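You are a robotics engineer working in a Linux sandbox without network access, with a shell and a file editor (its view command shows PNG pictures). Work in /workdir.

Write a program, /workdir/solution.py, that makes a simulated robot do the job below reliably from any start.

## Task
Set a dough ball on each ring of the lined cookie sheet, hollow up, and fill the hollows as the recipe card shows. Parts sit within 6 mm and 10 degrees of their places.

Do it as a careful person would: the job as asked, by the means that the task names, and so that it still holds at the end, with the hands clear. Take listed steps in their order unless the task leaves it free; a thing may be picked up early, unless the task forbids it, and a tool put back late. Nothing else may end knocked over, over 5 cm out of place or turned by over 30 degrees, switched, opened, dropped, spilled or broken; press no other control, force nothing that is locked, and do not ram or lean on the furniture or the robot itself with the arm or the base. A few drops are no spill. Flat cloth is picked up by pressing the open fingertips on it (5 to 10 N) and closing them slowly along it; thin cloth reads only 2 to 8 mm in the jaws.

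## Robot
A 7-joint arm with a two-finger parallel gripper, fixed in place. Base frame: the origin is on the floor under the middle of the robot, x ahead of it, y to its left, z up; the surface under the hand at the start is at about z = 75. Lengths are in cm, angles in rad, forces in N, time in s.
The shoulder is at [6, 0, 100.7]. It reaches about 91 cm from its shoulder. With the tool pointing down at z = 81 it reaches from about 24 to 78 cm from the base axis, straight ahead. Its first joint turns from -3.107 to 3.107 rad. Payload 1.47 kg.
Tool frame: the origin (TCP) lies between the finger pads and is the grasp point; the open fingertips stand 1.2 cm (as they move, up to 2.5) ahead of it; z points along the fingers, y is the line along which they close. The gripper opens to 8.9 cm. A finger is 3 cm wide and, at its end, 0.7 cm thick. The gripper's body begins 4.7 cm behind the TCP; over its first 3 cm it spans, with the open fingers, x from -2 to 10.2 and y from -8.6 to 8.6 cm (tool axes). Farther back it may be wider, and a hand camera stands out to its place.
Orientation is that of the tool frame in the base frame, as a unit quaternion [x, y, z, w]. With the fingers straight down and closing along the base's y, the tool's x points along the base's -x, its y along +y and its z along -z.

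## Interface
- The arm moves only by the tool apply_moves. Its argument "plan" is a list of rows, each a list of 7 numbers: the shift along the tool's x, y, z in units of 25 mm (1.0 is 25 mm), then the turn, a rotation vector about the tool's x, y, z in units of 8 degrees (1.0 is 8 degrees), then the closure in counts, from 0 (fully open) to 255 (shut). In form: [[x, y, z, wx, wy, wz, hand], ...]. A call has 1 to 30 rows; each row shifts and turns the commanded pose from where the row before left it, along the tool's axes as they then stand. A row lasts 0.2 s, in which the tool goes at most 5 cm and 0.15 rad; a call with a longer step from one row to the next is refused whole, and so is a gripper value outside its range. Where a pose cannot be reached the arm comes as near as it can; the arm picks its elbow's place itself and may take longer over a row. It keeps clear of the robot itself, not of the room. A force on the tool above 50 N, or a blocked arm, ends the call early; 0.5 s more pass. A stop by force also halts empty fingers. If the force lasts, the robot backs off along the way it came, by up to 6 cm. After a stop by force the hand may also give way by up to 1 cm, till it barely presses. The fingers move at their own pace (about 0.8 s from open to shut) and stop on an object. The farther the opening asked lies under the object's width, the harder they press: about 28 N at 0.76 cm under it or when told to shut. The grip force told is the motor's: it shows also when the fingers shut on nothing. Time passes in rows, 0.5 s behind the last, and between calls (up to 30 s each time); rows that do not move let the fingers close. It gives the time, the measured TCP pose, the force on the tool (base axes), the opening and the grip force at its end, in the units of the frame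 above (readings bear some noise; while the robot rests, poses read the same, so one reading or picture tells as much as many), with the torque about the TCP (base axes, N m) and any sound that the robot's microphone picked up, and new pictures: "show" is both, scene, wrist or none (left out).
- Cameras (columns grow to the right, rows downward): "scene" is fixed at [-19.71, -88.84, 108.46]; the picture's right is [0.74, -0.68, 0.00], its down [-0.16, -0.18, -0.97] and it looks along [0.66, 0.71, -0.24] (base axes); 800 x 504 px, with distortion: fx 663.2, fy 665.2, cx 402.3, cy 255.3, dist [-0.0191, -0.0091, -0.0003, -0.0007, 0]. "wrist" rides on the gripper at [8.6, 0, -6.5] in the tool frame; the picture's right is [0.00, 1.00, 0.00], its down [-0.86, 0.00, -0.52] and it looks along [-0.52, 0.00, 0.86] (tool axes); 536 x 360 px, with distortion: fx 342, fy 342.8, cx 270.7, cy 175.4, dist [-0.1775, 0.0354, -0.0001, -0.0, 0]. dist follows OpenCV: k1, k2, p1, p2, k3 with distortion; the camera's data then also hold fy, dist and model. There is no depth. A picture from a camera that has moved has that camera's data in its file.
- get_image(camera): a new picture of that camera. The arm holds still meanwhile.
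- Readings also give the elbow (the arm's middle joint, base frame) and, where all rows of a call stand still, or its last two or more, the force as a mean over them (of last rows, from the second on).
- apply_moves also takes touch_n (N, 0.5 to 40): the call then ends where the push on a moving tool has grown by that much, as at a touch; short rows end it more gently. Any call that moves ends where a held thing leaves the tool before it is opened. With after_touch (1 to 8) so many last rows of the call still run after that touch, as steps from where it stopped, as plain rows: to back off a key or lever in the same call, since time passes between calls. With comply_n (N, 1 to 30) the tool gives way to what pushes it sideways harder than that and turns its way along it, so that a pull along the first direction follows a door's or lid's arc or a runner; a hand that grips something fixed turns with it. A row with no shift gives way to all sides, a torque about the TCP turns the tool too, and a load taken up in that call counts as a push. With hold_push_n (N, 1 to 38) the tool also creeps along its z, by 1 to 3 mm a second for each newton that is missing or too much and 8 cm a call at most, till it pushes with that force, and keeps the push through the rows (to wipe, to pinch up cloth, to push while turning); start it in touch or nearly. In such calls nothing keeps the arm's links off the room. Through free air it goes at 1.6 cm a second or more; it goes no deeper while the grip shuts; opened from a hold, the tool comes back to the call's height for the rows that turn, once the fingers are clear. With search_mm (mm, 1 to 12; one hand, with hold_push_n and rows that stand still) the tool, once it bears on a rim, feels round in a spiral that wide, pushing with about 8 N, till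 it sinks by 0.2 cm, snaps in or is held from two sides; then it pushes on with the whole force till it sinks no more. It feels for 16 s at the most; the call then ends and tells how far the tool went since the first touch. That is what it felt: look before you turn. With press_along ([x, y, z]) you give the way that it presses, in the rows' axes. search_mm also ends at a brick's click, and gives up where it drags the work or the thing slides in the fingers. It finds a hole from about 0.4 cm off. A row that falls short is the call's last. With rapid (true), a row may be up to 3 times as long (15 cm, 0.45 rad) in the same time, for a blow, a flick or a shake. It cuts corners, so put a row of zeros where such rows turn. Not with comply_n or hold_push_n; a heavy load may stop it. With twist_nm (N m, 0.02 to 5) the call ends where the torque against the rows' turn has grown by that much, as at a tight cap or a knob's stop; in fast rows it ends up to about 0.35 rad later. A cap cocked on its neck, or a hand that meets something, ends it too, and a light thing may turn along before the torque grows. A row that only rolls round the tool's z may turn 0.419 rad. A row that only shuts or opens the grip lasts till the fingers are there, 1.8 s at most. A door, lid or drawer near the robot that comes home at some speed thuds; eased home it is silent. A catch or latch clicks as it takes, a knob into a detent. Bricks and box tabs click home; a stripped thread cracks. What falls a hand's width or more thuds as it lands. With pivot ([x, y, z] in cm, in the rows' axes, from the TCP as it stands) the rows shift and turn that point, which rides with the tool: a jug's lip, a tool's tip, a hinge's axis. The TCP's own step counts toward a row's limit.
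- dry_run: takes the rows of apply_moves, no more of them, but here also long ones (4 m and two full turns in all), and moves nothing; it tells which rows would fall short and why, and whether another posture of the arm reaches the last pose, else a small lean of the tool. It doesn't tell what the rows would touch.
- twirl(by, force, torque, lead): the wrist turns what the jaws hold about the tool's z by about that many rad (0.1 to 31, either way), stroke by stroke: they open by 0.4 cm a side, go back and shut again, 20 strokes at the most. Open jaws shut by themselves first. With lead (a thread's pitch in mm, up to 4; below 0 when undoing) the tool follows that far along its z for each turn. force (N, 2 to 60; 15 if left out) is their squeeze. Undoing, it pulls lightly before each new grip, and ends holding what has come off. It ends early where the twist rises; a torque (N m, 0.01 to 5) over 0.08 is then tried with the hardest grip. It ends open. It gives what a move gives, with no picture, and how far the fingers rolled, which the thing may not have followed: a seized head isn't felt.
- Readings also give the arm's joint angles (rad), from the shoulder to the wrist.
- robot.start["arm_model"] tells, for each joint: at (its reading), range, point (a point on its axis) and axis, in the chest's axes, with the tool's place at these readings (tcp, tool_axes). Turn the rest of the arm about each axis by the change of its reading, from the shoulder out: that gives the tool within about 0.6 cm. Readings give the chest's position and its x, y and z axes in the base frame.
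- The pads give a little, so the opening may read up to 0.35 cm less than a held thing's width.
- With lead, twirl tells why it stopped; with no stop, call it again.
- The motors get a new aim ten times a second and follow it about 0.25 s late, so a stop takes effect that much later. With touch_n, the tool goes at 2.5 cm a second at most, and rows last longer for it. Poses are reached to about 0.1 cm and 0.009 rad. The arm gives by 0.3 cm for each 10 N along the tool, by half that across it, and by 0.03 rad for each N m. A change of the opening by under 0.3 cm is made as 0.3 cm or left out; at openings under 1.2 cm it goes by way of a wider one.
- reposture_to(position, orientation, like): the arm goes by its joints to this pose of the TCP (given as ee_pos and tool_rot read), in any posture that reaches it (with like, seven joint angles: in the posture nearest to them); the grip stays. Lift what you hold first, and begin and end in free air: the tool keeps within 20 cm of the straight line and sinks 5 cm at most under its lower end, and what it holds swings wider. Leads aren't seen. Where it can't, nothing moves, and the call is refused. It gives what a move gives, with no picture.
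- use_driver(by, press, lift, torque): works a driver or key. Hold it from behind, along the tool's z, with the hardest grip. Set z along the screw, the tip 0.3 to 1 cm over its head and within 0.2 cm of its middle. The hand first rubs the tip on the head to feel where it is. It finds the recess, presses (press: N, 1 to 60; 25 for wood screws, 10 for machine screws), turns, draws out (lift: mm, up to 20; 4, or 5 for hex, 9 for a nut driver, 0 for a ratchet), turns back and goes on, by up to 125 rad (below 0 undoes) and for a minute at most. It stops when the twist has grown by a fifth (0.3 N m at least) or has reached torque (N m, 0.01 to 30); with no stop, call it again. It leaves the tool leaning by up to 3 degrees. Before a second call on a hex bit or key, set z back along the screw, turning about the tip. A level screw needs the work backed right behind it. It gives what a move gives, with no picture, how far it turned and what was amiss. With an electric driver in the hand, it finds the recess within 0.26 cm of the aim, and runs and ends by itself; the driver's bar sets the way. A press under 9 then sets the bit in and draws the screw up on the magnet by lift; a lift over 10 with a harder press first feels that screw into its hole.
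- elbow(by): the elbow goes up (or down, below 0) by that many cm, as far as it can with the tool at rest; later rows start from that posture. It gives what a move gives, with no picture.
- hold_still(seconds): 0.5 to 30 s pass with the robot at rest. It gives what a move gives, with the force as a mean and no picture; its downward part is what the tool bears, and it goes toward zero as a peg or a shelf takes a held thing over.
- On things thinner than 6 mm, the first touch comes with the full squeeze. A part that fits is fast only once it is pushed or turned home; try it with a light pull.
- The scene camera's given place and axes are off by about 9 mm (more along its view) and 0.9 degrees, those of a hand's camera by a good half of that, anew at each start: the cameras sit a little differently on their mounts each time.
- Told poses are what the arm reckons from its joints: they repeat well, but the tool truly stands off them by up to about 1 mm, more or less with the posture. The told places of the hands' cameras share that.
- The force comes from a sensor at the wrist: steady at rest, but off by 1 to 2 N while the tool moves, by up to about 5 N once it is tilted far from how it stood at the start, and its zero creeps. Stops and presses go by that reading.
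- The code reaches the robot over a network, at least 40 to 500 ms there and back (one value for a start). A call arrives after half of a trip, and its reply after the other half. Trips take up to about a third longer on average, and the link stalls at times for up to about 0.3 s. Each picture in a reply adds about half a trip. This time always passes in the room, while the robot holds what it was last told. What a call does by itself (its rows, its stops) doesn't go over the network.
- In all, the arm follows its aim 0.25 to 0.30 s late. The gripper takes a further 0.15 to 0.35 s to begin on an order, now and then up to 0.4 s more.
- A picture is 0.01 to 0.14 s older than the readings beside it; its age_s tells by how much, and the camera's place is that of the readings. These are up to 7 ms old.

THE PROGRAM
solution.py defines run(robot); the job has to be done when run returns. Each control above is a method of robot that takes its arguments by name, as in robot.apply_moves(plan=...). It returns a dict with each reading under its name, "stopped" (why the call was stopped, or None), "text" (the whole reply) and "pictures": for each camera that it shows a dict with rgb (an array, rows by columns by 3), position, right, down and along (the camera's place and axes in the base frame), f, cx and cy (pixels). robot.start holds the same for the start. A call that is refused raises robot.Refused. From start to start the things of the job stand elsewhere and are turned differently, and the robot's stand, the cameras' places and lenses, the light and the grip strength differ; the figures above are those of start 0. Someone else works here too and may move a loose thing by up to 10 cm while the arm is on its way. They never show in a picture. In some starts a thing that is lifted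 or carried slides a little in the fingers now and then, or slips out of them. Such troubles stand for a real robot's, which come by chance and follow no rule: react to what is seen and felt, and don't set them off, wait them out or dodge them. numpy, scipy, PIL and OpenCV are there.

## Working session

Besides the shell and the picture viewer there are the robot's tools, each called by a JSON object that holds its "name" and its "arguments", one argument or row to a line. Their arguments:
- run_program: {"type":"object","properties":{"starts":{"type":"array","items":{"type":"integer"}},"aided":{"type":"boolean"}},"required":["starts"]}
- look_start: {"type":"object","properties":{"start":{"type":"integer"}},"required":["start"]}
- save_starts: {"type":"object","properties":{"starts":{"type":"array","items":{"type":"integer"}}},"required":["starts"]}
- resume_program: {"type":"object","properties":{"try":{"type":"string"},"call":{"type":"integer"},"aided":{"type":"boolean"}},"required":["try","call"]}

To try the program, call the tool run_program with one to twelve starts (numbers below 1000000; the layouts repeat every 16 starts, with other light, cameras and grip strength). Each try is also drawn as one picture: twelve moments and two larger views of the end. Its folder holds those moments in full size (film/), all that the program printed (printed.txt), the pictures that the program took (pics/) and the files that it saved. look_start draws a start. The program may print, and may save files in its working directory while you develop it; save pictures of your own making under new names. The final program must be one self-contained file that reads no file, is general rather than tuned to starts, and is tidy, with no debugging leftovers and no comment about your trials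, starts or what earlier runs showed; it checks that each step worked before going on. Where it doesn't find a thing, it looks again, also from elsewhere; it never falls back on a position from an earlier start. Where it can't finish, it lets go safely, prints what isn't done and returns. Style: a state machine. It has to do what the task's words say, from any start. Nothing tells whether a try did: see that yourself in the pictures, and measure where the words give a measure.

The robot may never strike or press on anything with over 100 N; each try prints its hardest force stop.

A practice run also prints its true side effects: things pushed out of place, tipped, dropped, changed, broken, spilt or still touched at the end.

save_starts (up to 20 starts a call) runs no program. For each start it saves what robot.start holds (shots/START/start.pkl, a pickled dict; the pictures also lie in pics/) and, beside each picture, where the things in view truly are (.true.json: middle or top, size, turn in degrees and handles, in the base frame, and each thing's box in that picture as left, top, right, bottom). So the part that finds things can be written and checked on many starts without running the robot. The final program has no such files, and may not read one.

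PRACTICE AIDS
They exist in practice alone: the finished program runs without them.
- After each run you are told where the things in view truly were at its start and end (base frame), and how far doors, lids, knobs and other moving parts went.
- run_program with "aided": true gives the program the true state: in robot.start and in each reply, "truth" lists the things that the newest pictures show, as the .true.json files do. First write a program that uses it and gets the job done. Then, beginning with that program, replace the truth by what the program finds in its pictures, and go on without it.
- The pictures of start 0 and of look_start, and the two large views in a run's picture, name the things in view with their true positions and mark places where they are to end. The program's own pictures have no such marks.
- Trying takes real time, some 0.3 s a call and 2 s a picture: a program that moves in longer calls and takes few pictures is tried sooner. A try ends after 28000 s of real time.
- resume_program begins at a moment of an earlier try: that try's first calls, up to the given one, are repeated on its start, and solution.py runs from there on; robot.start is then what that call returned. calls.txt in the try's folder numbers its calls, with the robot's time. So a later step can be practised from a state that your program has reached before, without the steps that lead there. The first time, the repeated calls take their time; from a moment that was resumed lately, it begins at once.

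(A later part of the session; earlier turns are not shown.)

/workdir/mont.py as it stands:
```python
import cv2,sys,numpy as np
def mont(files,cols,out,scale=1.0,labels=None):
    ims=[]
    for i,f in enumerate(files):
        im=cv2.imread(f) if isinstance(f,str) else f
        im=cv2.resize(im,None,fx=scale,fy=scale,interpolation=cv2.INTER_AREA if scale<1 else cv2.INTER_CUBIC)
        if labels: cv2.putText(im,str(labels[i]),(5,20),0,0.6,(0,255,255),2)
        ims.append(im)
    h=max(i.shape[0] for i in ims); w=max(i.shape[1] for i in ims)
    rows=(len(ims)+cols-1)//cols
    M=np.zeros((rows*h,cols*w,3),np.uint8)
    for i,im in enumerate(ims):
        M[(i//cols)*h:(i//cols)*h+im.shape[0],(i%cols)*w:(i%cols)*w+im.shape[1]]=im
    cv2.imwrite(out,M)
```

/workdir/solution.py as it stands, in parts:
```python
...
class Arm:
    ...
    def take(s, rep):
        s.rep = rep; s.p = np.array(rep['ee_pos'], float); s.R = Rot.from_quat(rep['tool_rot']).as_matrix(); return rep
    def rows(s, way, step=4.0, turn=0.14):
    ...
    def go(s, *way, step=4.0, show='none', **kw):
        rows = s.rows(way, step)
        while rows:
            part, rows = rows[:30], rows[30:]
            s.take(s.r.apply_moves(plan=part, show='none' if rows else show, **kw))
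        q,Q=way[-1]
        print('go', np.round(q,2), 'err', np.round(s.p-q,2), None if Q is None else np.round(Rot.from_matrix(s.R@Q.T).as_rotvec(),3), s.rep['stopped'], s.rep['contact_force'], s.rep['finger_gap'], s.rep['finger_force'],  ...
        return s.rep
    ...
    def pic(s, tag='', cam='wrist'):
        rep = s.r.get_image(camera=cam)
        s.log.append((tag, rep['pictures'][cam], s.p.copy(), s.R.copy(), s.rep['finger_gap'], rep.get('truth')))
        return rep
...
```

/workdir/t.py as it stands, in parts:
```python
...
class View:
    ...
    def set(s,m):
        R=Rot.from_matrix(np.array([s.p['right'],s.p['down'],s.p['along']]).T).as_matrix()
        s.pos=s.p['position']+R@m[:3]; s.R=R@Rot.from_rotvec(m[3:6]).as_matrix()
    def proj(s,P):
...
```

```bash
cd /workdir; mkdir -p src; cat > src/a_base.py <<'E'
"""Thumbprint cookies: a dough ball on each ring of the sheet, each hollow filled as the card shows.

Lengths are in cm, angles in rad, forces in N, all in the robot's base frame.
"""
from dataclasses import dataclass, field

import cv2
import numpy as np
from scipy import ndimage
from scipy.optimize import least_squares
from scipy.spatial.transform import Rotation

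UP = np.array([0.0, 0.0, 1.0])
TABLE_Z = 75.0
LINER_Z = TABLE_Z + 0.2

# The 3-4-3 pattern that sheet and card share: (to the right, away or up), in pitches.
PATTERN = np.array([(x, row * np.sqrt(0.75))
                    for row, xs in ((1, (-1, 0, 1)), (0, (-1.5, -0.5, 0.5, 1.5)), (-1, (-1, 0, 1)))
                    for x in xs])
RING_PITCH = 7.3
RING_RADIUS = 2.6

SHOULDER = np.array([6.0, 0.0, 100.7])
FULL_GAP = 8.9
CAMERA_AT = np.array([8.6, 0.0, -6.5])
CAMERA_PITCH = 0.543


def unit(v):
    return v / np.maximum(np.linalg.norm(v, axis=-1, keepdims=True), 1e-9)


def direction(angle):
    return np.stack([np.cos(angle), np.sin(angle), np.zeros_like(angle)], -1)


def turned(rotvec):
    return cv2.Rodrigues(np.asarray(rotvec, float))[0]


def wrapped(angle):
    return (angle + np.pi) % (2 * np.pi) - np.pi


def azimuth(point):
    return np.arctan2(point[1] - SHOULDER[1], point[0] - SHOULDER[0])


def at_height(point, z):
    return np.array([point[0], point[1], z])


def apart(a, b):
    """Distance as seen from above."""
    return np.linalg.norm(np.asarray(a)[..., :2] - np.asarray(b)[..., :2], axis=-1)


def sample(image, pixels):
    """The image at these (column, row) places, 0 outside it."""
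    flat = np.asarray(pixels, np.float32).reshape(-1, 2)
    padded = np.concatenate([flat, np.zeros((-len(flat) % 1024, 2), np.float32)]).reshape(-1, 1024, 2)
    values = cv2.remap(image, padded, None, cv2.INTER_LINEAR)
    return values.reshape((-1,) + image.shape[2:])[:len(flat)].reshape(pixels.shape[:-1] + image.shape[2:])


def plane_grid(centre, half, step, z):
    span = np.arange(-half, half + step / 2, step)
    x, y = np.meshgrid(centre[0] + span, centre[1] + span, indexing="ij")
    return np.stack([x, y, np.full_like(x, z)], -1)


def peaks(score, window, least):
    """Indices of the local maxima above a level, the highest first."""
    found = np.argwhere((score == ndimage.maximum_filter(score, window)) & (score > least))
    return [tuple(i) for i in found[np.argsort(-score[tuple(found.T)])]]


# ---------------------------------------------------------------- the hand

@dataclass
class Pose:
    """A tool pose: the way the hand camera looks out (heading), then a lean off the vertical."""
    point: np.ndarray
    heading: float
    lean: np.ndarray = field(default_factory=lambda: np.zeros(3))

    @property
    def axes(self):
        c, s = np.cos(self.heading), np.sin(self.heading)
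        return turned(self.lean) @ np.array([[-c, -s, 0.0], [-s, c, 0.0], [0.0, 0.0, -1.0]])

    def shifted(self, by):
        return Pose(self.point + by, self.heading, self.lean)

    def at_z(self, z):
        return Pose(at_height(self.point, z), self.heading, self.lean)

    def toward(self, other, part):
        return Pose(self.point + part * (other.point - self.point),
                    self.heading + part * (other.heading - self.heading),
                    self.lean + part * (other.lean - self.lean))

    def in_reach(self):
        """Whether the wrist lies within the arm's span, with some to spare."""
        along = self.axes[:, 2]
        out = self.point - 24.7 * along - SHOULDER
        return np.linalg.norm(out - 7.6 * unit(out - (out @ along) * along)) < 63.3


def lean_toward(angle, amount):
    """The lean that swings the fingertips out in this direction."""
    return amount * direction(angle - np.pi / 2)


def tip_length(gap):
    """How far the fingertips stand ahead of the TCP; they swing on links."""
    return np.sqrt(5.5 ** 2 - (gap / 2 - 0.9) ** 2) - 3.0


def finger_boxes(gap):
    """One finger as boxes in the tool frame: (half width, inner y, outer y, rear z, front z)."""
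    tip, inner = tip_length(gap), gap / 2
    return [(1.5, inner, inner + 0.75, tip - 3.6, tip), (1.6, inner, inner + 1.5, tip - 6.0, tip - 2.6)]


class View:
    """A picture of the hand camera, its told place corrected by the mounting error."""

    def __init__(self, picture, mount, gap):
        self.rgb = picture["rgb"].astype(np.float32)
        self.focal = np.array([picture["f"], picture.get("fy", picture["f"])])
        self.centre = np.array([picture["cx"], picture["cy"]])
        self.dist = np.array(picture.get("dist", np.zeros(5)), float)
        self.told_place = np.array(picture["position"], float)
        self.told_axes = Rotation.from_matrix(
            np.column_stack([picture[k] for k in ("right", "down", "along")])).as_matrix()
        self.gap = gap
        self.remount(mount)

    def remount(self, mount):
        self.place = self.told_place + self.told_axes @ mount[:3]
        self.axes = self.told_axes @ turned(mount[3:])
        pitch = turned([0.0, -CAMERA_PITCH, 0.0]) @ turned([0.0, 0.0, np.pi / 2])
        self.tool_axes = self.told_axes @ pitch.T
        self.tool_point = self.told_place - self.tool_axes @ CAMERA_AT
        self.free = self.outside_fingers()

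    def outside_fingers(self):
        """1 where the picture shows the room, 0 on the fingers and the border."""
        free = np.zeros(self.rgb.shape[:2], np.uint8)
        free[2:-2, 2:-2] = 1
        for half, inner, outer, rear, front in finger_boxes(self.gap):
            for side in (-1, 1):
                corners = np.array([(x, side * y, z) for x in (-half - 0.15, half + 0.15)
                                    for y in (inner - 0.1, outer + 0.25) for z in (rear, front + 0.15)])
                outline = self.project(self.tool_point + corners @ self.tool_axes.T)
                cv2.fillConvexPoly(free, cv2.convexHull(outline.round().astype(np.int32)), 0)
        return free.astype(np.float32)

    def project(self, points):
        local = (points - self.place) @ self.axes
        depth = np.maximum(local[..., 2], 1e-3)
        x, y = local[..., 0] / depth, local[..., 1] / depth
        r2 = x * x + y * y
        k1, k2, p1, p2, k3 = self.dist
        lens = np.minimum(r2, 1.6)
        gain = 1 + lens * (k1 + lens * (k2 + lens * k3))
        bent = np.stack([x * gain + 2 * p1 * x * y + p2 * (lens + 2 * x * x),
                         y * gain + 2 * p2 * x * y + p1 * (lens + 2 * y * y)], -1)
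        return np.clip(bent * self.focal + self.centre, -5000, 5000)

    def local_rays(self, pixels):
        normal = ((pixels - self.centre) / self.focal).reshape(-1, 1, 2).astype(float)
        flat = cv2.undistortPointsIter(normal, np.eye(3), self.dist, None, None, (3, 20, 1e-9))[:, 0]
        return unit(np.column_stack([flat, np.ones(len(flat))]))

    def rays(self, pixels):
        return self.local_rays(pixels) @ self.axes.T

    def sees(self, points):
        return sample(self.free, self.project(points)) > 0.99


def on_plane(origin, rays, z):
    return origin + rays * ((z - origin[2]) / rays[..., 2:])


class Blocked(Exception):
    """A move through what should be free air was stopped."""


class Arm:
    """Moves by poses, keeps the newest readings and takes pictures."""

    def __init__(self, robot):
        self.robot = robot
        self.mount = np.zeros(6)
        self.closure = 0.0
        self.reading = robot.start
        self.pose = self.measured(0.0)

    @property
    def gap(self):
        return self.reading["finger_gap"]

    @property
    def squeeze(self):
        return self.reading["finger_force"]

    def measured(self, heading_near):
        axes = Rotation.from_quat(self.reading["tool_rot"]).as_matrix()
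        swing = np.cross(-UP, axes[:, 2])
        lean = unit(swing) * np.arctan2(np.linalg.norm(swing), -axes[2, 2])
        back = turned(-lean) @ axes[:, 0]
        heading = heading_near + wrapped(np.arctan2(-back[1], -back[0]) - heading_near)
        return Pose(np.array(self.reading["ee_pos"], float), heading, lean)

    def move(self, *way, step=3.0, gap=None, touch=None):
        """Go through these poses; False if the move ended early."""
        if gap is not None:
            self.closure = float(np.clip(255 * (1 - gap / FULL_GAP), 0, 255))
        poses = [self.pose]
        for goal in way:
            start = poses[-1]
            turn = abs(goal.heading - start.heading) + np.linalg.norm(goal.lean - start.lean)
            count = max(1, int(np.ceil(max(np.linalg.norm(goal.point - start.point) / step, turn / 0.14))))
            poses += [start.toward(goal, (i + 1) / count) for i in range(count)]
        rows = [np.r_[a.axes.T @ (b.point - a.point) / 2.5,
                      Rotation.from_matrix(a.axes.T @ b.axes).as_rotvec(degrees=True) / 8,
                      self.closure].tolist() for a, b in zip(poses, poses[1:])]
        guard = {} if touch is None else {"touch_n": touch}
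        for first in range(0, len(rows), 30):
            self.reading = self.robot.apply_moves(plan=rows[first:first + 30], show="none", **guard)
            self.pose = poses[min(first + 30, len(rows))]
            reached = self.measured(self.pose.heading)
            if self.reading["stopped"] or np.linalg.norm(reached.point - self.pose.point) > 0.7:
                self.pose = reached
                return False
        return True

    def travel(self, *way, **options):
        if not self.move(*way, **options):
            raise Blocked(self.reading["stopped"] or "a pose was not reached")

    def set_gap(self, gap):
        self.move(self.pose, gap=gap)

    def reposture(self, pose):
        """Go to a pose with the elbow up and the wrist on the side of its range that the job uses."""
        around = azimuth(pose.point)
        like = [around, 0.0, 0.0, 1.9, 0.0, 1.3, around - pose.heading - np.pi]
        self.reading = self.robot.reposture_to(position=pose.point.tolist(), like=[float(q) for q in like],
                                               orientation=Rotation.from_matrix(pose.axes).as_quat().tolist())
        self.pose = self.measured(pose.heading)

    def look(self):
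        return View(self.robot.get_image(camera="wrist")["pictures"]["wrist"], self.mount, self.gap)


def viewpoint(target, height, swing, pitch=0.3):
    """The pose whose camera, this high over the table and this far off the vertical, looks at a target.

    swing is the heading, counted from the line that runs from the shoulder to the target.
    """
    heading = azimuth(target) + swing
    lean = lean_toward(heading, pitch - CAMERA_PITCH)
    camera = at_height(target, TABLE_Z + height) - direction(heading) * height * np.tan(pitch - 0.1)
    pose = Pose(camera - Pose(camera, heading, lean).axes @ CAMERA_AT, heading, lean)
    while not pose.in_reach():
        pose = pose.shifted(-direction(azimuth(pose.point)))
    return pose

E
cat > src/b_sheet.py <<'E'

# ---------------------------------------------------------------- the sheet

@dataclass
class Sheet:
    """The sheet's middle, on its liner, and the direction across it, away from the robot."""
    centre: np.ndarray
    facing: float

    @property
    def axes(self):
        return np.array([direction(self.facing - np.pi / 2), direction(self.facing)])

    @property
    def rings(self):
        return self.point(PATTERN * RING_PITCH)

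    def point(self, right_away):
        return self.centre + np.asarray(right_away, float) @ self.axes

    def local(self, points):
        return (points - self.centre) @ self.axes.T


def thin_lines(view):
    """How much darker each pixel is than what lies on both sides of it, where that is bright."""
    grey = cv2.GaussianBlur(view.rgb[..., 1:].mean(2), (0, 0), 0.6)
    ground = cv2.morphologyEx(grey, cv2.MORPH_CLOSE, np.ones((9, 9), np.uint8))
    return (ground - grey) / (ground + 25) * view.free


def ring_centres(view):
    """The middles of the printed rings that a view shows."""
    step = 0.2
    grid = plane_grid(on_plane(view.place, view.axes[:, 2], LINER_Z), 42, step, LINER_Z)
    lines = np.minimum(sample(thin_lines(view), view.project(grid)), 0.15)
    radius = np.hypot(*np.mgrid[-17:18, -17:18]) * step
    ring, beside = np.exp(-((radius - RING_RADIUS) / 0.16) ** 2), np.abs(radius - RING_RADIUS) < 0.7
    score = cv2.filter2D(lines, -1, ring / ring.sum() - beside / beside.sum())
    return np.array([grid[i] for i in peaks(score, 15, max(0.012, 0.45 * score.max()))[:20]]).reshape(-1, 3)


def match_pattern(centres):
    """The sheet that explains most of these ring centres, and how many it explains."""
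    best, most = None, 0
    model = PATTERN * RING_PITCH
    sides = [(a, b) for a in model for b in model if abs(np.linalg.norm(a - b) - RING_PITCH) < 0.1]
    for i, p in enumerate(centres):
        for q in centres[:i]:
            if abs(apart(p, q) - RING_PITCH) > 0.6:
                continue
            for a, b in sides:
                facing = np.arctan2(*(q - p)[1::-1]) - np.arctan2(*(b - a)[::-1]) + np.pi / 2
                sheet = Sheet(np.zeros(3), facing)
                sheet.centre = (p + q) / 2 - sheet.point((a + b) / 2)
                misses = apart(sheet.rings[:, None], centres[None]).min(1)
                count = np.sum(np.clip(1 - (misses / 1.5) ** 2, 0, 1))
                if count > most:
                    best, most = sheet, count
    if best is not None:
        best.facing = azimuth(best.centre) + wrapped(2 * (best.facing - azimuth(best.centre))) / 2
    return best, most


def ring_points(view, sheet, reach):
    """Pixels on the printed rings, sought this far from where they should be, with their rings' numbers."""
    radii = RING_RADIUS + np.arange(-reach, reach + 0.01, 0.04)
    spokes = direction(np.linspace(0, 2 * np.pi, 24, endpoint=False))[:, None] * radii[:, None]
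    pixels = view.project(sheet.rings[:, None, None] + spokes)
    line = sample(thin_lines(view), pixels)
    top = line.max(-1, keepdims=True)
    near_top = np.abs(radii - radii[line.argmax(-1)][..., None]) < 0.25
    weight = np.maximum(line - 0.4 * top, 0) * near_top + 1e-9
    good = (top[..., 0] > 0.06) & (sample(view.free, pixels).min(-1) > 0.99)
    return ((pixels * weight[..., None]).sum(2) / weight.sum(2)[..., None])[good], np.nonzero(good)[0]


def follow_sheet(view, sheet, reach=0.6):
    """The sheet as this view shows it near its last place, and the count of ring points that agree."""
    agree = 0
    for width in (reach, 0.4):
        pixels, ring = ring_points(view, sheet, width)
        if len(ring) < 12:
            return sheet, 0
        seen = on_plane(view.place, view.rays(pixels), LINER_Z)

        def moved(x, start=sheet):
            return Sheet(start.centre + (x[0], x[1], 0), start.facing + x[2] / 10)

        fit = least_squares(lambda x: np.r_[apart(seen, moved(x).rings[ring]) - RING_RADIUS, 0.02 * x],
                            np.zeros(3), loss="cauchy", f_scale=0.1)
        sheet, agree = moved(fit.x), int(np.sum(np.abs(fit.fun[:-3]) < 0.15))
    return sheet, agree


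def calibrate(views, sheet, mount):
    """Fit the camera's mounting error and the sheet's place to the rings in several views.

    Each view may be off by as much as the arm's told poses are. Also gives the worst of those errors.
    """
    sightings = []
    for view in views:
        view.remount(mount)
        pixels, ring = ring_points(view, follow_sheet(view, sheet, 1.0)[0], 0.5)
        if len(ring) >= 40:
            sightings.append((view, view.local_rays(pixels), ring))
    if len(sightings) < max(2, len(views) - 1):
        return sheet, mount, np.inf
    mount_spread, pose_spread = np.repeat([0.5, 0.01], 3), np.repeat([0.06, 0.002], 3)

    def unpack(x):
        return Sheet(sheet.centre + (x[0], x[1], 0), sheet.facing + x[2] / 10), x[3:9] * mount_spread

    def errors(x):
        fitted, offset = unpack(x)
        rings, out = fitted.rings, [x[3:]]
        for (view, rays, ring), slack in zip(sightings, x[9:].reshape(-1, 6) * pose_spread):
            total = offset + slack
            seen = on_plane(view.told_place + view.told_axes @ total[:3],
                            rays @ (view.told_axes @ turned(total[3:])).T, LINER_Z)
            out.append(np.arcsinh((apart(seen, rings[ring]) - RING_RADIUS) / 0.03))
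        return np.concatenate(out)

    x = least_squares(errors, np.r_[np.zeros(3), mount / mount_spread, np.zeros(6 * len(sightings))]).x
    return *unpack(x), np.abs(x[9:]).max()

E
cat > collect.py <<'E'

import pickle, time
LOG=[]
def run(robot):
    arm = Arm(robot)
    def look(tag):
        rep = robot.get_image(camera="wrist"); pic=rep["pictures"]["wrist"]
        LOG.append(dict(tag=tag,pic=pic,gap=arm.gap,truth=rep.get('truth'),ee=arm.reading['ee_pos'],rot=arm.reading['tool_rot']))
        print(tag, np.round(arm.pose.point,1), np.round(arm.measured(arm.pose.heading).point-arm.pose.point,2), arm.reading['joint angles'], arm.reading['clock'])
        return View(pic, arm.mount, arm.gap)
    arm.travel(arm.pose.at_z(max(arm.pose.point[2],108)))
    for k,az in enumerate((0,0.6,-0.6)):
        pose=viewpoint(SHOULDER+43*direction(az),42,-0.35)
        if k==0: arm.reposture(pose)
        else: arm.travel(pose)
        v=look('search'); sheet,n=match_pattern(ring_centres(v)); print(sheet,n)
        if n>3.5: break
    arm.travel(viewpoint(sheet.centre,36,-0.35)); v=look('cal'); sheet,n=match_pattern(ring_centres(v)); print(sheet,n)
    views=[v]
    arm.travel(viewpoint(sheet.point((0,-2)),32,-1.9)); views.append(look('cal'))
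    sheet,arm.mount,w=calibrate(views,sheet,arm.mount); print(sheet,arm.mount.round(4),w)
    for xy,h,sw in (((0,-6),15,-3.0),((-6,-3),15,-2.0),((7,-3),15,-1.2),((0,0),15,-0.25)):
        arm.travel(viewpoint(sheet.point(xy),h,sw,CAMERA_PITCH)); views.append(look('cal'))
    t=time.process_time()
    sheet,arm.mount,w=calibrate(views,sheet,arm.mount); print(sheet,arm.mount.round(4),w,time.process_time()-t)
    arm.travel(arm.pose.at_z(98))
    hd=min(sheet.facing,azimuth(sheet.centre)-0.2)
    c=sheet.point((0,19)); 
    arm.travel(Pose(at_height(c-direction(hd)*20,99),hd,lean_toward(hd,0.15))); look('card')
    for sw,pitch in ((-0.25,0.3),(-1.3,0.5),(-2.2,0.3)):
        arm.travel(viewpoint(sheet.point((-31,-2)),36,sw,pitch)); look('dough')
    tr=LOG[-1]['truth']
    balls=sorted([t for t in tr if 'dough' in t['name']],key=lambda t:-t['tilt'])
    arm.set_gap(6)
    for b in balls[:2]:
        p=np.array(b['centre']); hd=min(sheet.facing,azimuth(p)-0.25)
        g=Pose(at_height(p,85),hd)
        arm.travel(g.at_z(95),g); look('ball'); arm.travel(g.at_z(95))
    arm.set_gap(8.9)
    arm.travel(viewpoint(sheet.centre,32,-1.0))
    for xy,h,sw,pitch in (((30,-3),32,-0.25,0.3),((24,-3),24,-1.3,0.3),((36,-3),24,-1.8,0.3),((30,-3),30,-2.9,0.3)):
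        arm.travel(viewpoint(sheet.point(xy),h,sw,pitch)); look('fill')
    arm.set_gap(3.5)
    for b in [t for t in tr if 'hazel' in t['name']]:
        p=np.array(b['centre']); g=Pose(at_height(p,83),azimuth(p)-1.5)
        while not g.in_reach(): g=g.shifted(-direction(azimuth(p)))
        arm.travel(g); look('nut')
    pickle.dump(dict(log=LOG,mount=arm.mount,sheet=(sheet.centre,sheet.facing)),open('log.pkl','wb'))
E
cat src/a_base.py src/b_sheet.py collect.py > solution.py
```

```text
(no output)
```

{"name": "run_program", "arguments": {
  "starts": [0,8],
  "aided": true
}}

```text
start 0: the program ran to its end; ended at 67 s after 46 calls; force stops 0; side effects: none; picture: runs/004_start0/film.png
truly, at the start (base frame, cm): lined cookie sheet middle [41.3, -20.1, 75.7], turned -92.0 degrees; thumbprint dough ball middle [29.9, 28.6, 76.6], turned 84.0 degrees; thumbprint dough ball middle [51.4, 24.9, 77.2], turned -172.0 degrees; thumbprint dough ball middle [52.3, 2.9, 76.8], turned -88.0 degrees; thumbprint dough ball middle [42.6, 23.2, 77.2], turned -33.0 degrees; thumbprint dough ball middle [34.0, 3.8, 77.2], turned 96.0 degrees; thumbprint dough ball middle [50.1, 9.6, 77.2], turned -74.0 degrees; thumbprint dough ball middle [41.1, 10.5, 77.2], turned -170.0 degrees; thumbprint dough ball middle [51.2, 17.2, 77.2], turned -10.0 degrees; thumbprint dough ball middle [43.5, 2.8, 77.2], turned 47.0 degrees; thumbprint dough ball middle [34.0, 17.5, 77.2], turned -125.0 degrees; hazelnut middle [42.7, -42.2, 76.6], turned -172.0 degrees; candied cherry middle [41.7, -52.0, 76.6], turned -68.0 degrees; white chocolate drop middle [46.0, -56.3, 76.6], turned -74.0 degrees; white chocolate drop middle [37.4, -44.0, 76.6], turned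 -122.0 degrees; hazelnut middle [49.6, -47.7, 75.7], turned 145.0 degrees
truly, at the end (base frame, cm): lined cookie sheet middle [41.3, -20.1, 75.7], turned -92.0 degrees; thumbprint dough ball middle [29.9, 28.6, 76.6], turned 84.0 degrees; thumbprint dough ball middle [51.4, 24.9, 77.2], turned -172.0 degrees; thumbprint dough ball middle [52.3, 2.9, 76.8], turned -88.0 degrees; thumbprint dough ball middle [42.6, 23.2, 77.2], turned -33.0 degrees; thumbprint dough ball middle [34.0, 3.8, 77.2], turned 96.0 degrees; thumbprint dough ball middle [50.1, 9.6, 77.2], turned -74.0 degrees; thumbprint dough ball middle [41.1, 10.5, 77.2], turned -170.0 degrees; thumbprint dough ball middle [51.2, 17.2, 77.2], turned -10.0 degrees; thumbprint dough ball middle [43.5, 2.8, 77.2], turned 47.0 degrees; thumbprint dough ball middle [34.0, 17.5, 77.2], turned -125.0 degrees; hazelnut middle [42.7, -42.2, 76.6], turned -172.0 degrees; candied cherry middle [41.7, -52.0, 76.6], turned -68.0 degrees; white chocolate drop middle [46.0, -56.3, 76.6], turned -74.0 degrees; white chocolate drop middle [37.4, -44.0, 76.6], turned -122.0 degrees; hazelnut middle [49.6, -47.7, 75.7], turned 145.0 degrees
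.] [-0.346, -0.019, 0.311, 1.689, 0.08, 1.702, -2.826] 7.3
Sheet(centre=array([ 41.6989344 , -21.15767954,  75.2       ]), facing=np.float64(-0.04790355674330693)) 9.835491811551236
cal [ 41.4 -20.8 102.6] [-0.   -0.07 -0.09] [-0.585, -0.035, 0.01, 1.883, 0.073, 1.527, -2.841] 9.6
Sheet(centre=array([ 41.20718862, -21.02451283,  75.2       ]), facing=np.float64(-0.04790355674330704)) 9.900885711920838
cal [ 39.  -21.1  98.6] [-0.04 -0.08 -0.05] [-0.75, -0.316, 0.049, 2.332, 0.286, 1.096, -1.508] 13.2
Sheet(centre=array([ 41.24871574, -20.1177857 ,  75.2       ]), facing=np.float64(-0.03950777920923382)) [ 0.2784 -0.6707  0.2619  0.0014  0.0087  0.0022] 0.5518388447103817
cal [ 33.9 -19.2  83.5] [-0.01 -0.04 -0.06] [-0.902, -0.211, 0.309, 2.683, 0.105, 0.665, -0.225] 15.9
cal [ 37.4 -15.   83.5] [-0.03 -0.07 -0.06] [-0.67, -0.178, 0.229, 2.656, 0.066, 0.66, -1.239] 18.4
cal [ 37.5 -28.4  83.5] [ 0.04 -0.07 -0.12] [-0.773, 0.066, 0.038, 2.386, -0.005, 0.693, -1.976] 20.0
cal [ 42.3 -21.1  83.5] [ 0.03 -0.   -0.1 ] [-0.681, 0.052, 0.154, 2.403, -0.019, 0.688, -2.887] 22.5
Sheet(centre=array([ 41.28297641, -20.12733201,  75.2       ]), facing=np.float64(-0.03935434555063537)) [ 0.2864 -0.7149  0.0715  0.001   0.0088  0.0017] 3.7499354707754975 0.17398582400000007
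card [45.2 -7.7 99. ] [-0.04 -0.08 -0.01] [-0.653, -0.389, 0.447, 2.358, 0.108, 1.005, -2.704] 25.9
dough [ 40.   10.9 102.6] [-0.1  -0.07 -0.03] [-0.37, -0.262, 0.572, 2.065, 0.164, 1.539, -3.058] 28.4
dough [ 36.7  16.7 104.1] [-0.12 -0.08 -0.06] [-0.398, -0.593, 0.665, 2.234, 0.4, 1.429, -2.035] 31.1
dough [ 40.7  11.4 102.6] [-0.06 -0.05 -0.  ] [-0.539, -0.609, 0.578, 2.349, 0.576, 1.292, -1.44] 33.3
ball [52.3  2.9 85. ] [-0.04 -0.02 -0.01] [-0.433, 0.168, 0.503, 2.224, -0.112, 0.778, -2.81] 39.0
ball [29.9 28.6 85. ] [-0.12 -0.08  0.01] [-0.194, -0.281, 1.08, 2.552, 0.363, 0.759, -2.506] 44.2
fill [ 37.2 -50.3  98.6] [ 0.12 -0.16 -0.06] [-1.031, 0.703, -0.014, 0.956, 0.065, 1.719, -2.922] 54.1
fill [ 36.1 -45.5  90.6] [ 0.09 -0.08 -0.1 ] [-0.965, 0.382, -0.126, 1.717, 0.295, 1.157, -2.112] 56.6
fill [ 35.  -56.5  90.6] [ 0.14 -0.23 -0.02] [-1.019, 0.618, -0.218, 1.389, 0.405, 1.155, -1.644] 58.4
fill [ 36.6 -49.5  96.6] [ 0.12 -0.09 -0.05] [-0.634, 0.236, -0.436, 1.847, 0.22, 0.855, -0.408] 61.1
nut [ 42.7 -42.2  83. ] [ 0.06 -0.09 -0.1 ] [-0.721, 0.466, -0.15, 1.836, 0.091, 0.846, -1.707] 66.0
nut [ 49.6 -47.7  83. ] [ 0.13  0.01 -0.09] [-0.742, 0.754, -0.124, 1.358, 0.101, 1.038, -1.698] 67.2

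start 8: the program ran to its end; ended at 68 s after 46 calls; force stops 0; side effects: none; picture: runs/004_start8/film.png
truly, at the start (base frame, cm): lined cookie sheet middle [55.1, 27.6, 75.7], turned -45.0 degrees; thumbprint dough ball middle [10.4, 52.1, 76.5], turned -12.0 degrees; thumbprint dough ball middle [22.0, 46.7, 77.2], turned 2.0 degrees; thumbprint dough ball middle [45.2, 49.0, 76.8], turned -99.0 degrees; thumbprint dough ball middle [22.0, 56.5, 77.2], turned 96.0 degrees; thumbprint dough ball middle [25.2, 37.6, 76.8], turned -121.0 degrees; thumbprint dough ball middle [34.3, 60.8, 76.6], turned -125.0 degrees; thumbprint dough ball middle [33.0, 36.1, 77.2], turned -142.0 degrees; thumbprint dough ball middle [36.6, 41.8, 77.2], turned -29.0 degrees; thumbprint dough ball middle [36.6, 51.6, 77.2], turned 18.0 degrees; hazelnut middle [59.6, 7.3, 75.7], turned 49.0 degrees; candied cherry middle [65.8, -5.4, 75.8], turned 174.0 degrees; white chocolate drop middle [82.0, -7.1, 75.8], turned 32.0 degrees; white chocolate drop middle [77.7, 12.1, 75.8], turned 80.0 degrees; hazelnut middle [69.3, -7.9, 75.7], turned 5.0 degrees; candied cherry middle [73.8, 2.5, 76.6], turned -29.0 degrees
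truly, at the end (base frame, cm): lined cookie sheet middle [55.1, 27.6, 75.7], turned -45.0 degrees; thumbprint dough ball middle [25.2, 37.6, 76.8], turned -121.0 degrees; thumbprint dough ball middle [33.0, 36.1, 77.2], turned -142.0 degrees; thumbprint dough ball middle [36.6, 41.8, 77.2], turned -29.0 degrees; hazelnut middle [59.6, 7.3, 75.7], turned 49.0 degrees; candied cherry middle [65.8, -5.4, 75.8], turned 174.0 degrees; white chocolate drop middle [82.0, -7.1, 75.8], turned 32.0 degrees; hazelnut middle [69.3, -7.9, 75.7], turned 5.0 degrees; hazelnut middle [64.5, 1.7, 76.6], turned -98.0 degrees; white chocolate drop middle [81.8, 3.6, 76.6], turned -19.0 degrees; topping platter middle [72.6, 3.3, 75.4], turned -47.0 degrees
search [ 47.4   0.6 108.6] [0. 0. 0.] [0.284, -0.019, -0.314, 1.691, 0.073, 1.7, -2.817] 2.8
Sheet(centre=array([55.14304019, 27.27433652, 75.2       ]), facing=np.float64(0.7945456259367195)) 8.93334228395702
cal [ 54.6  27.2 102.6] [-0.04 -0.05  0.12] [0.499, 0.517, -0.037, 1.138, 0.093, 1.717, -2.831] 6.4
Sheet(centre=array([55.25823095, 27.39797863, 75.2       ]), facing=np.float64(0.7853981633974482)) 9.963364193727315
cal [53.9 25.7 98.6] [-0.    0.06 -0.01] [0.562, 0.192, -0.173, 1.778, 0.293, 1.136, -1.47] 10.8
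Sheet(centre=array([55.12632059, 27.51656811, 75.2       ]), facing=np.float64(0.7867320291330497)) [ 0.3617 -0.0254  0.111   0.0013 -0.0052 -0.0025] 0.49649904289009705
cal [49.7 22.4 83.5] [-0.01  0.03 -0.02] [0.726, 0.262, -0.26, 2.131, 0.096, 0.763, -0.211] 13.7
cal [49.  28.2 83.5] [-0.   -0.04 -0.08] [0.625, 0.318, -0.049, 2.04, 0.017, 0.784, -1.185] 16.3
cal [59.  19.4 83.5] [ 0.1  -0.05 -0.01] [0.387, 0.466, -0.042, 1.812, 0.023, 0.866, -1.981] 18.2
cal [56.6 27.9 83.5] [ 0.01 -0.07 -0.03] [0.361, 0.508, 0.168, 1.752, -0.11, 0.89, -2.831] 20.6
Sheet(centre=array([55.11506002, 27.51899834, 75.2       ]), facing=np.float64(0.786463884731836)) [ 0.371  -0.0884 -0.0622  0.0008 -0.0052 -0.002 ] 3.2354775753410716 0.18250576100000004
card [49.5 34.9 99. ] [-0.07  0.03 -0.07] [0.438, 0.18, 0.281, 1.801, -0.127, 1.033, -2.688] 24.2
dough [ 31.4  47.6 102.6] [-0.11 -0.06 -0.02] [0.712, 0.478, 0.494, 1.258, -0.143, 1.682, -2.789] 26.6
dough [ 25.   49.5 104.1] [-0.13 -0.14 -0.09] [0.805, 0.19, 0.431, 1.614, -0.042, 1.356, -1.682] 29.4
dough [ 31.5  48.5 102.6] [-0.12 -0.03 -0.05] [0.707, 0.133, 0.325, 1.766, 0.176, 1.122, -1.061] 31.8
ball [25.1 66.  85. ] [-0.09 -0.13 -0.15] [1.049, 0.955, 0.457, 1.019, -0.391, 1.248, -2.473] 37.9
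ball [25.2 37.6 85. ] [-0.07 -0.07 -0.01] [0.538, 0.026, 0.562, 2.384, -0.024, 0.74, -2.813] 44.4
fill [65.5  3.6 98.6] [-0.03  0.07  0.19] [-0.017, 0.728, 0.108, 0.915, -0.009, 1.74, -2.885] 53.0
fill [70.7  6.7 90.6] [0.06 0.02 0.08] [0.042, 0.791, -0.033, 1.065, 0.255, 1.386, -2.012] 55.6
fill [76.  -1.8 90.6] [0.03 0.07 0.18] [-0.045, 0.915, -0.122, 0.876, 0.346, 1.337, -1.539] 57.6
fill [73.6  4.  96.6] [0.05 0.05 0.13] [0.298, 0.574, -0.36, 1.354, 0.305, 1.025, -0.421] 60.6
nut [59.6  7.3 83. ] [-0.02  0.02  0.18] [0.267, 0.403, -0.141, 1.925, 0.075, 0.819, -1.696] 65.6
nut [69.3 -7.9 83. ] [0.04 0.01 0.18] [0.044, 0.724, -0.23, 1.417, 0.178, 1.021, -1.744] 67.9
```

```bash
cd /workdir; ls . src runs; python3 -c "
from mont import *
import pickle
D=pickle.load(open('runs/004_start8/log.pkl','rb'))['log']
D=D[3:]
mont([np.ascontiguousarray(d['pic']['rgb'][:,:,::-1]) for d in D],4,'v/a.png',0.85,[d['tag'] for d in D])
"
```

```text
.:
collect.py
lib0.py
mont.py
pics
runs
shots
solution.py
src
start0
t.py
v

runs:
002_start1
003_start0
004_start0
004_start8

src:
a_base.py
b_sheet.py
```

View /workdir/v/a.png

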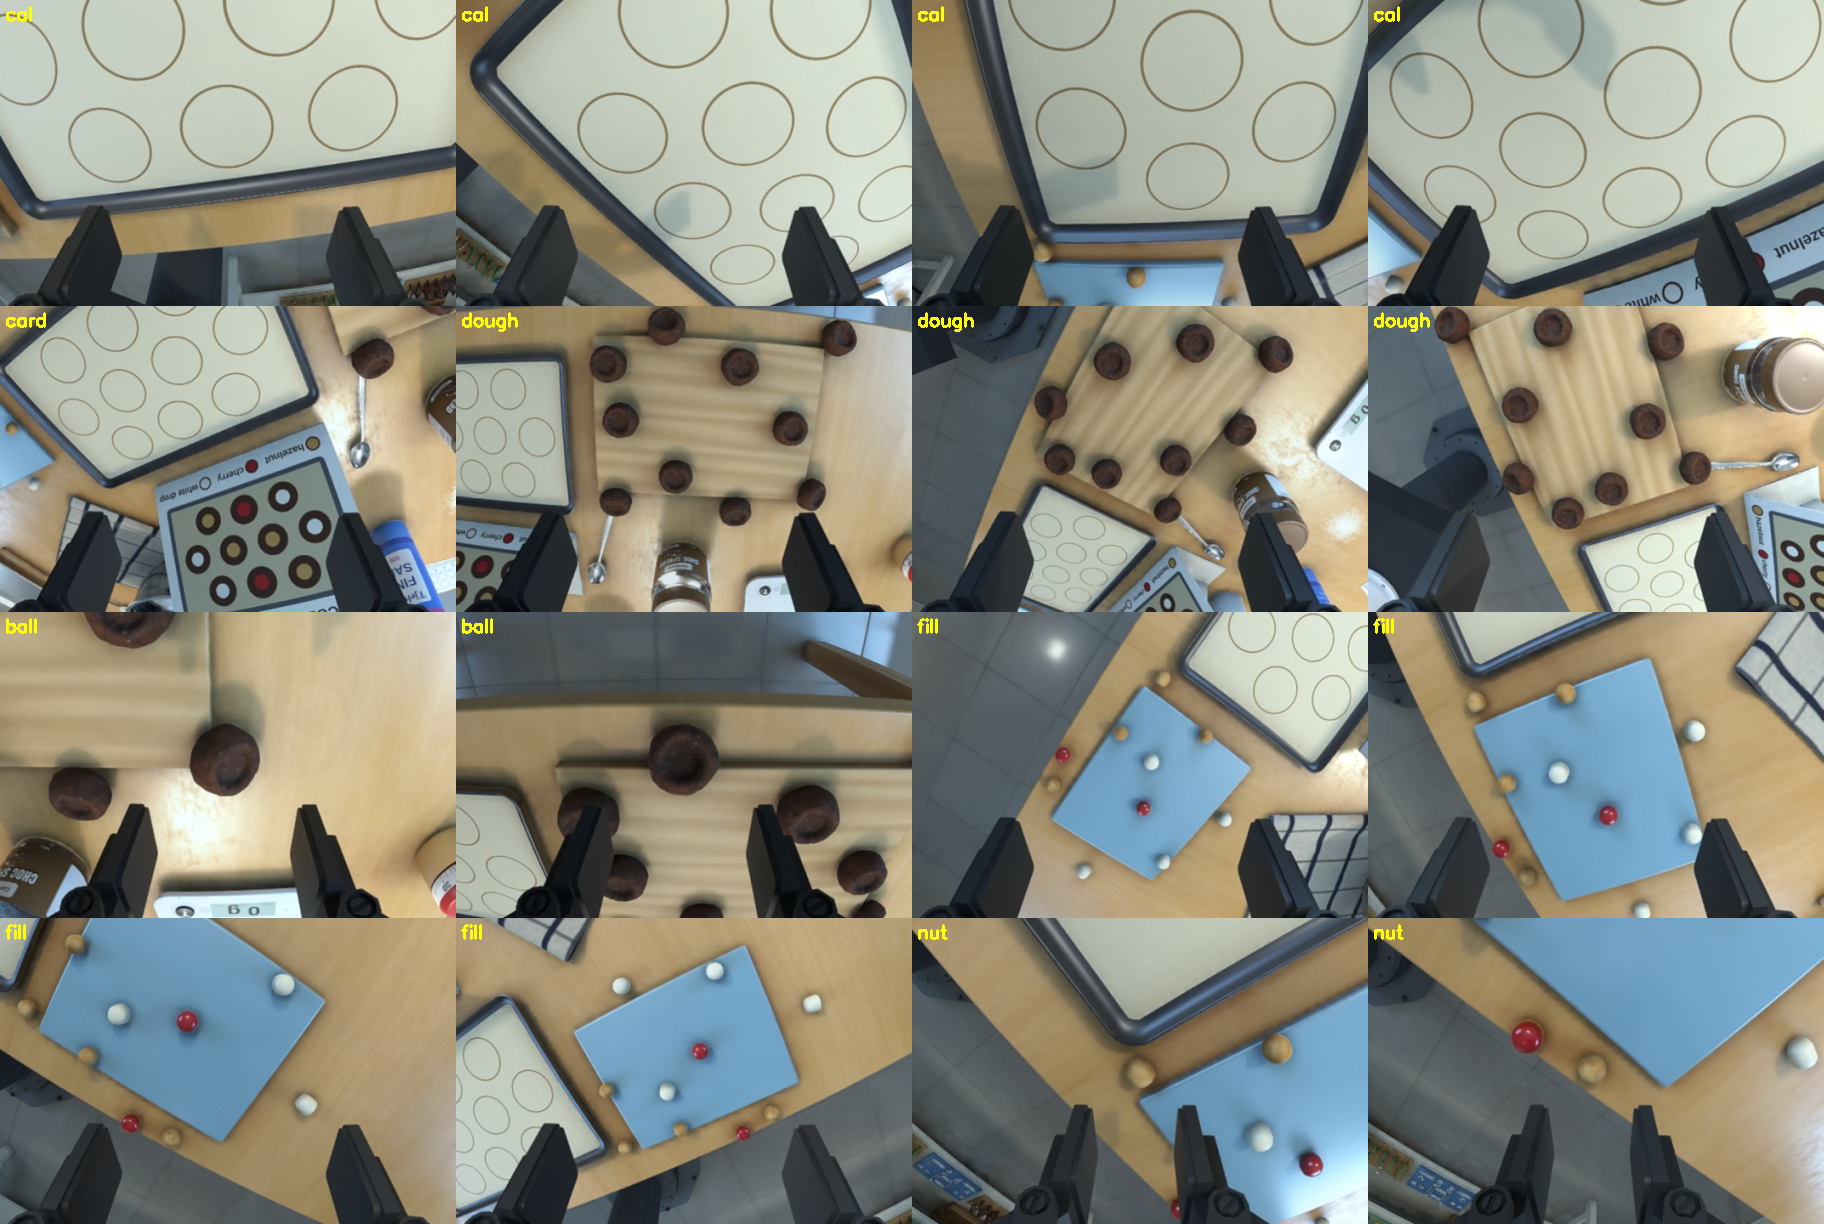

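```bash
cd /workdir; python3 - <<'E'
s=open('collect.py').read()
s=s.replace("def run(robot):\n","def run(robot):\n    _f=open('dbg.txt','w',buffering=1)\n    def print(*a): _f.write(' '.join(str(x) for x in a)+'\\n')\n")
s=s.replace("arm.travel(Pose(at_height(c-direction(hd)*20,99),hd,lean_toward(hd,0.15))); look('card')","arm.travel(Pose(at_height(c-direction(hd)*18,100),hd,lean_toward(hd,0.25))); look('card')")
open('collect.py','w').write(s)
E
cat src/a_base.py src/b_sheet.py collect.py > solution.py
```

```text
(no output)
```

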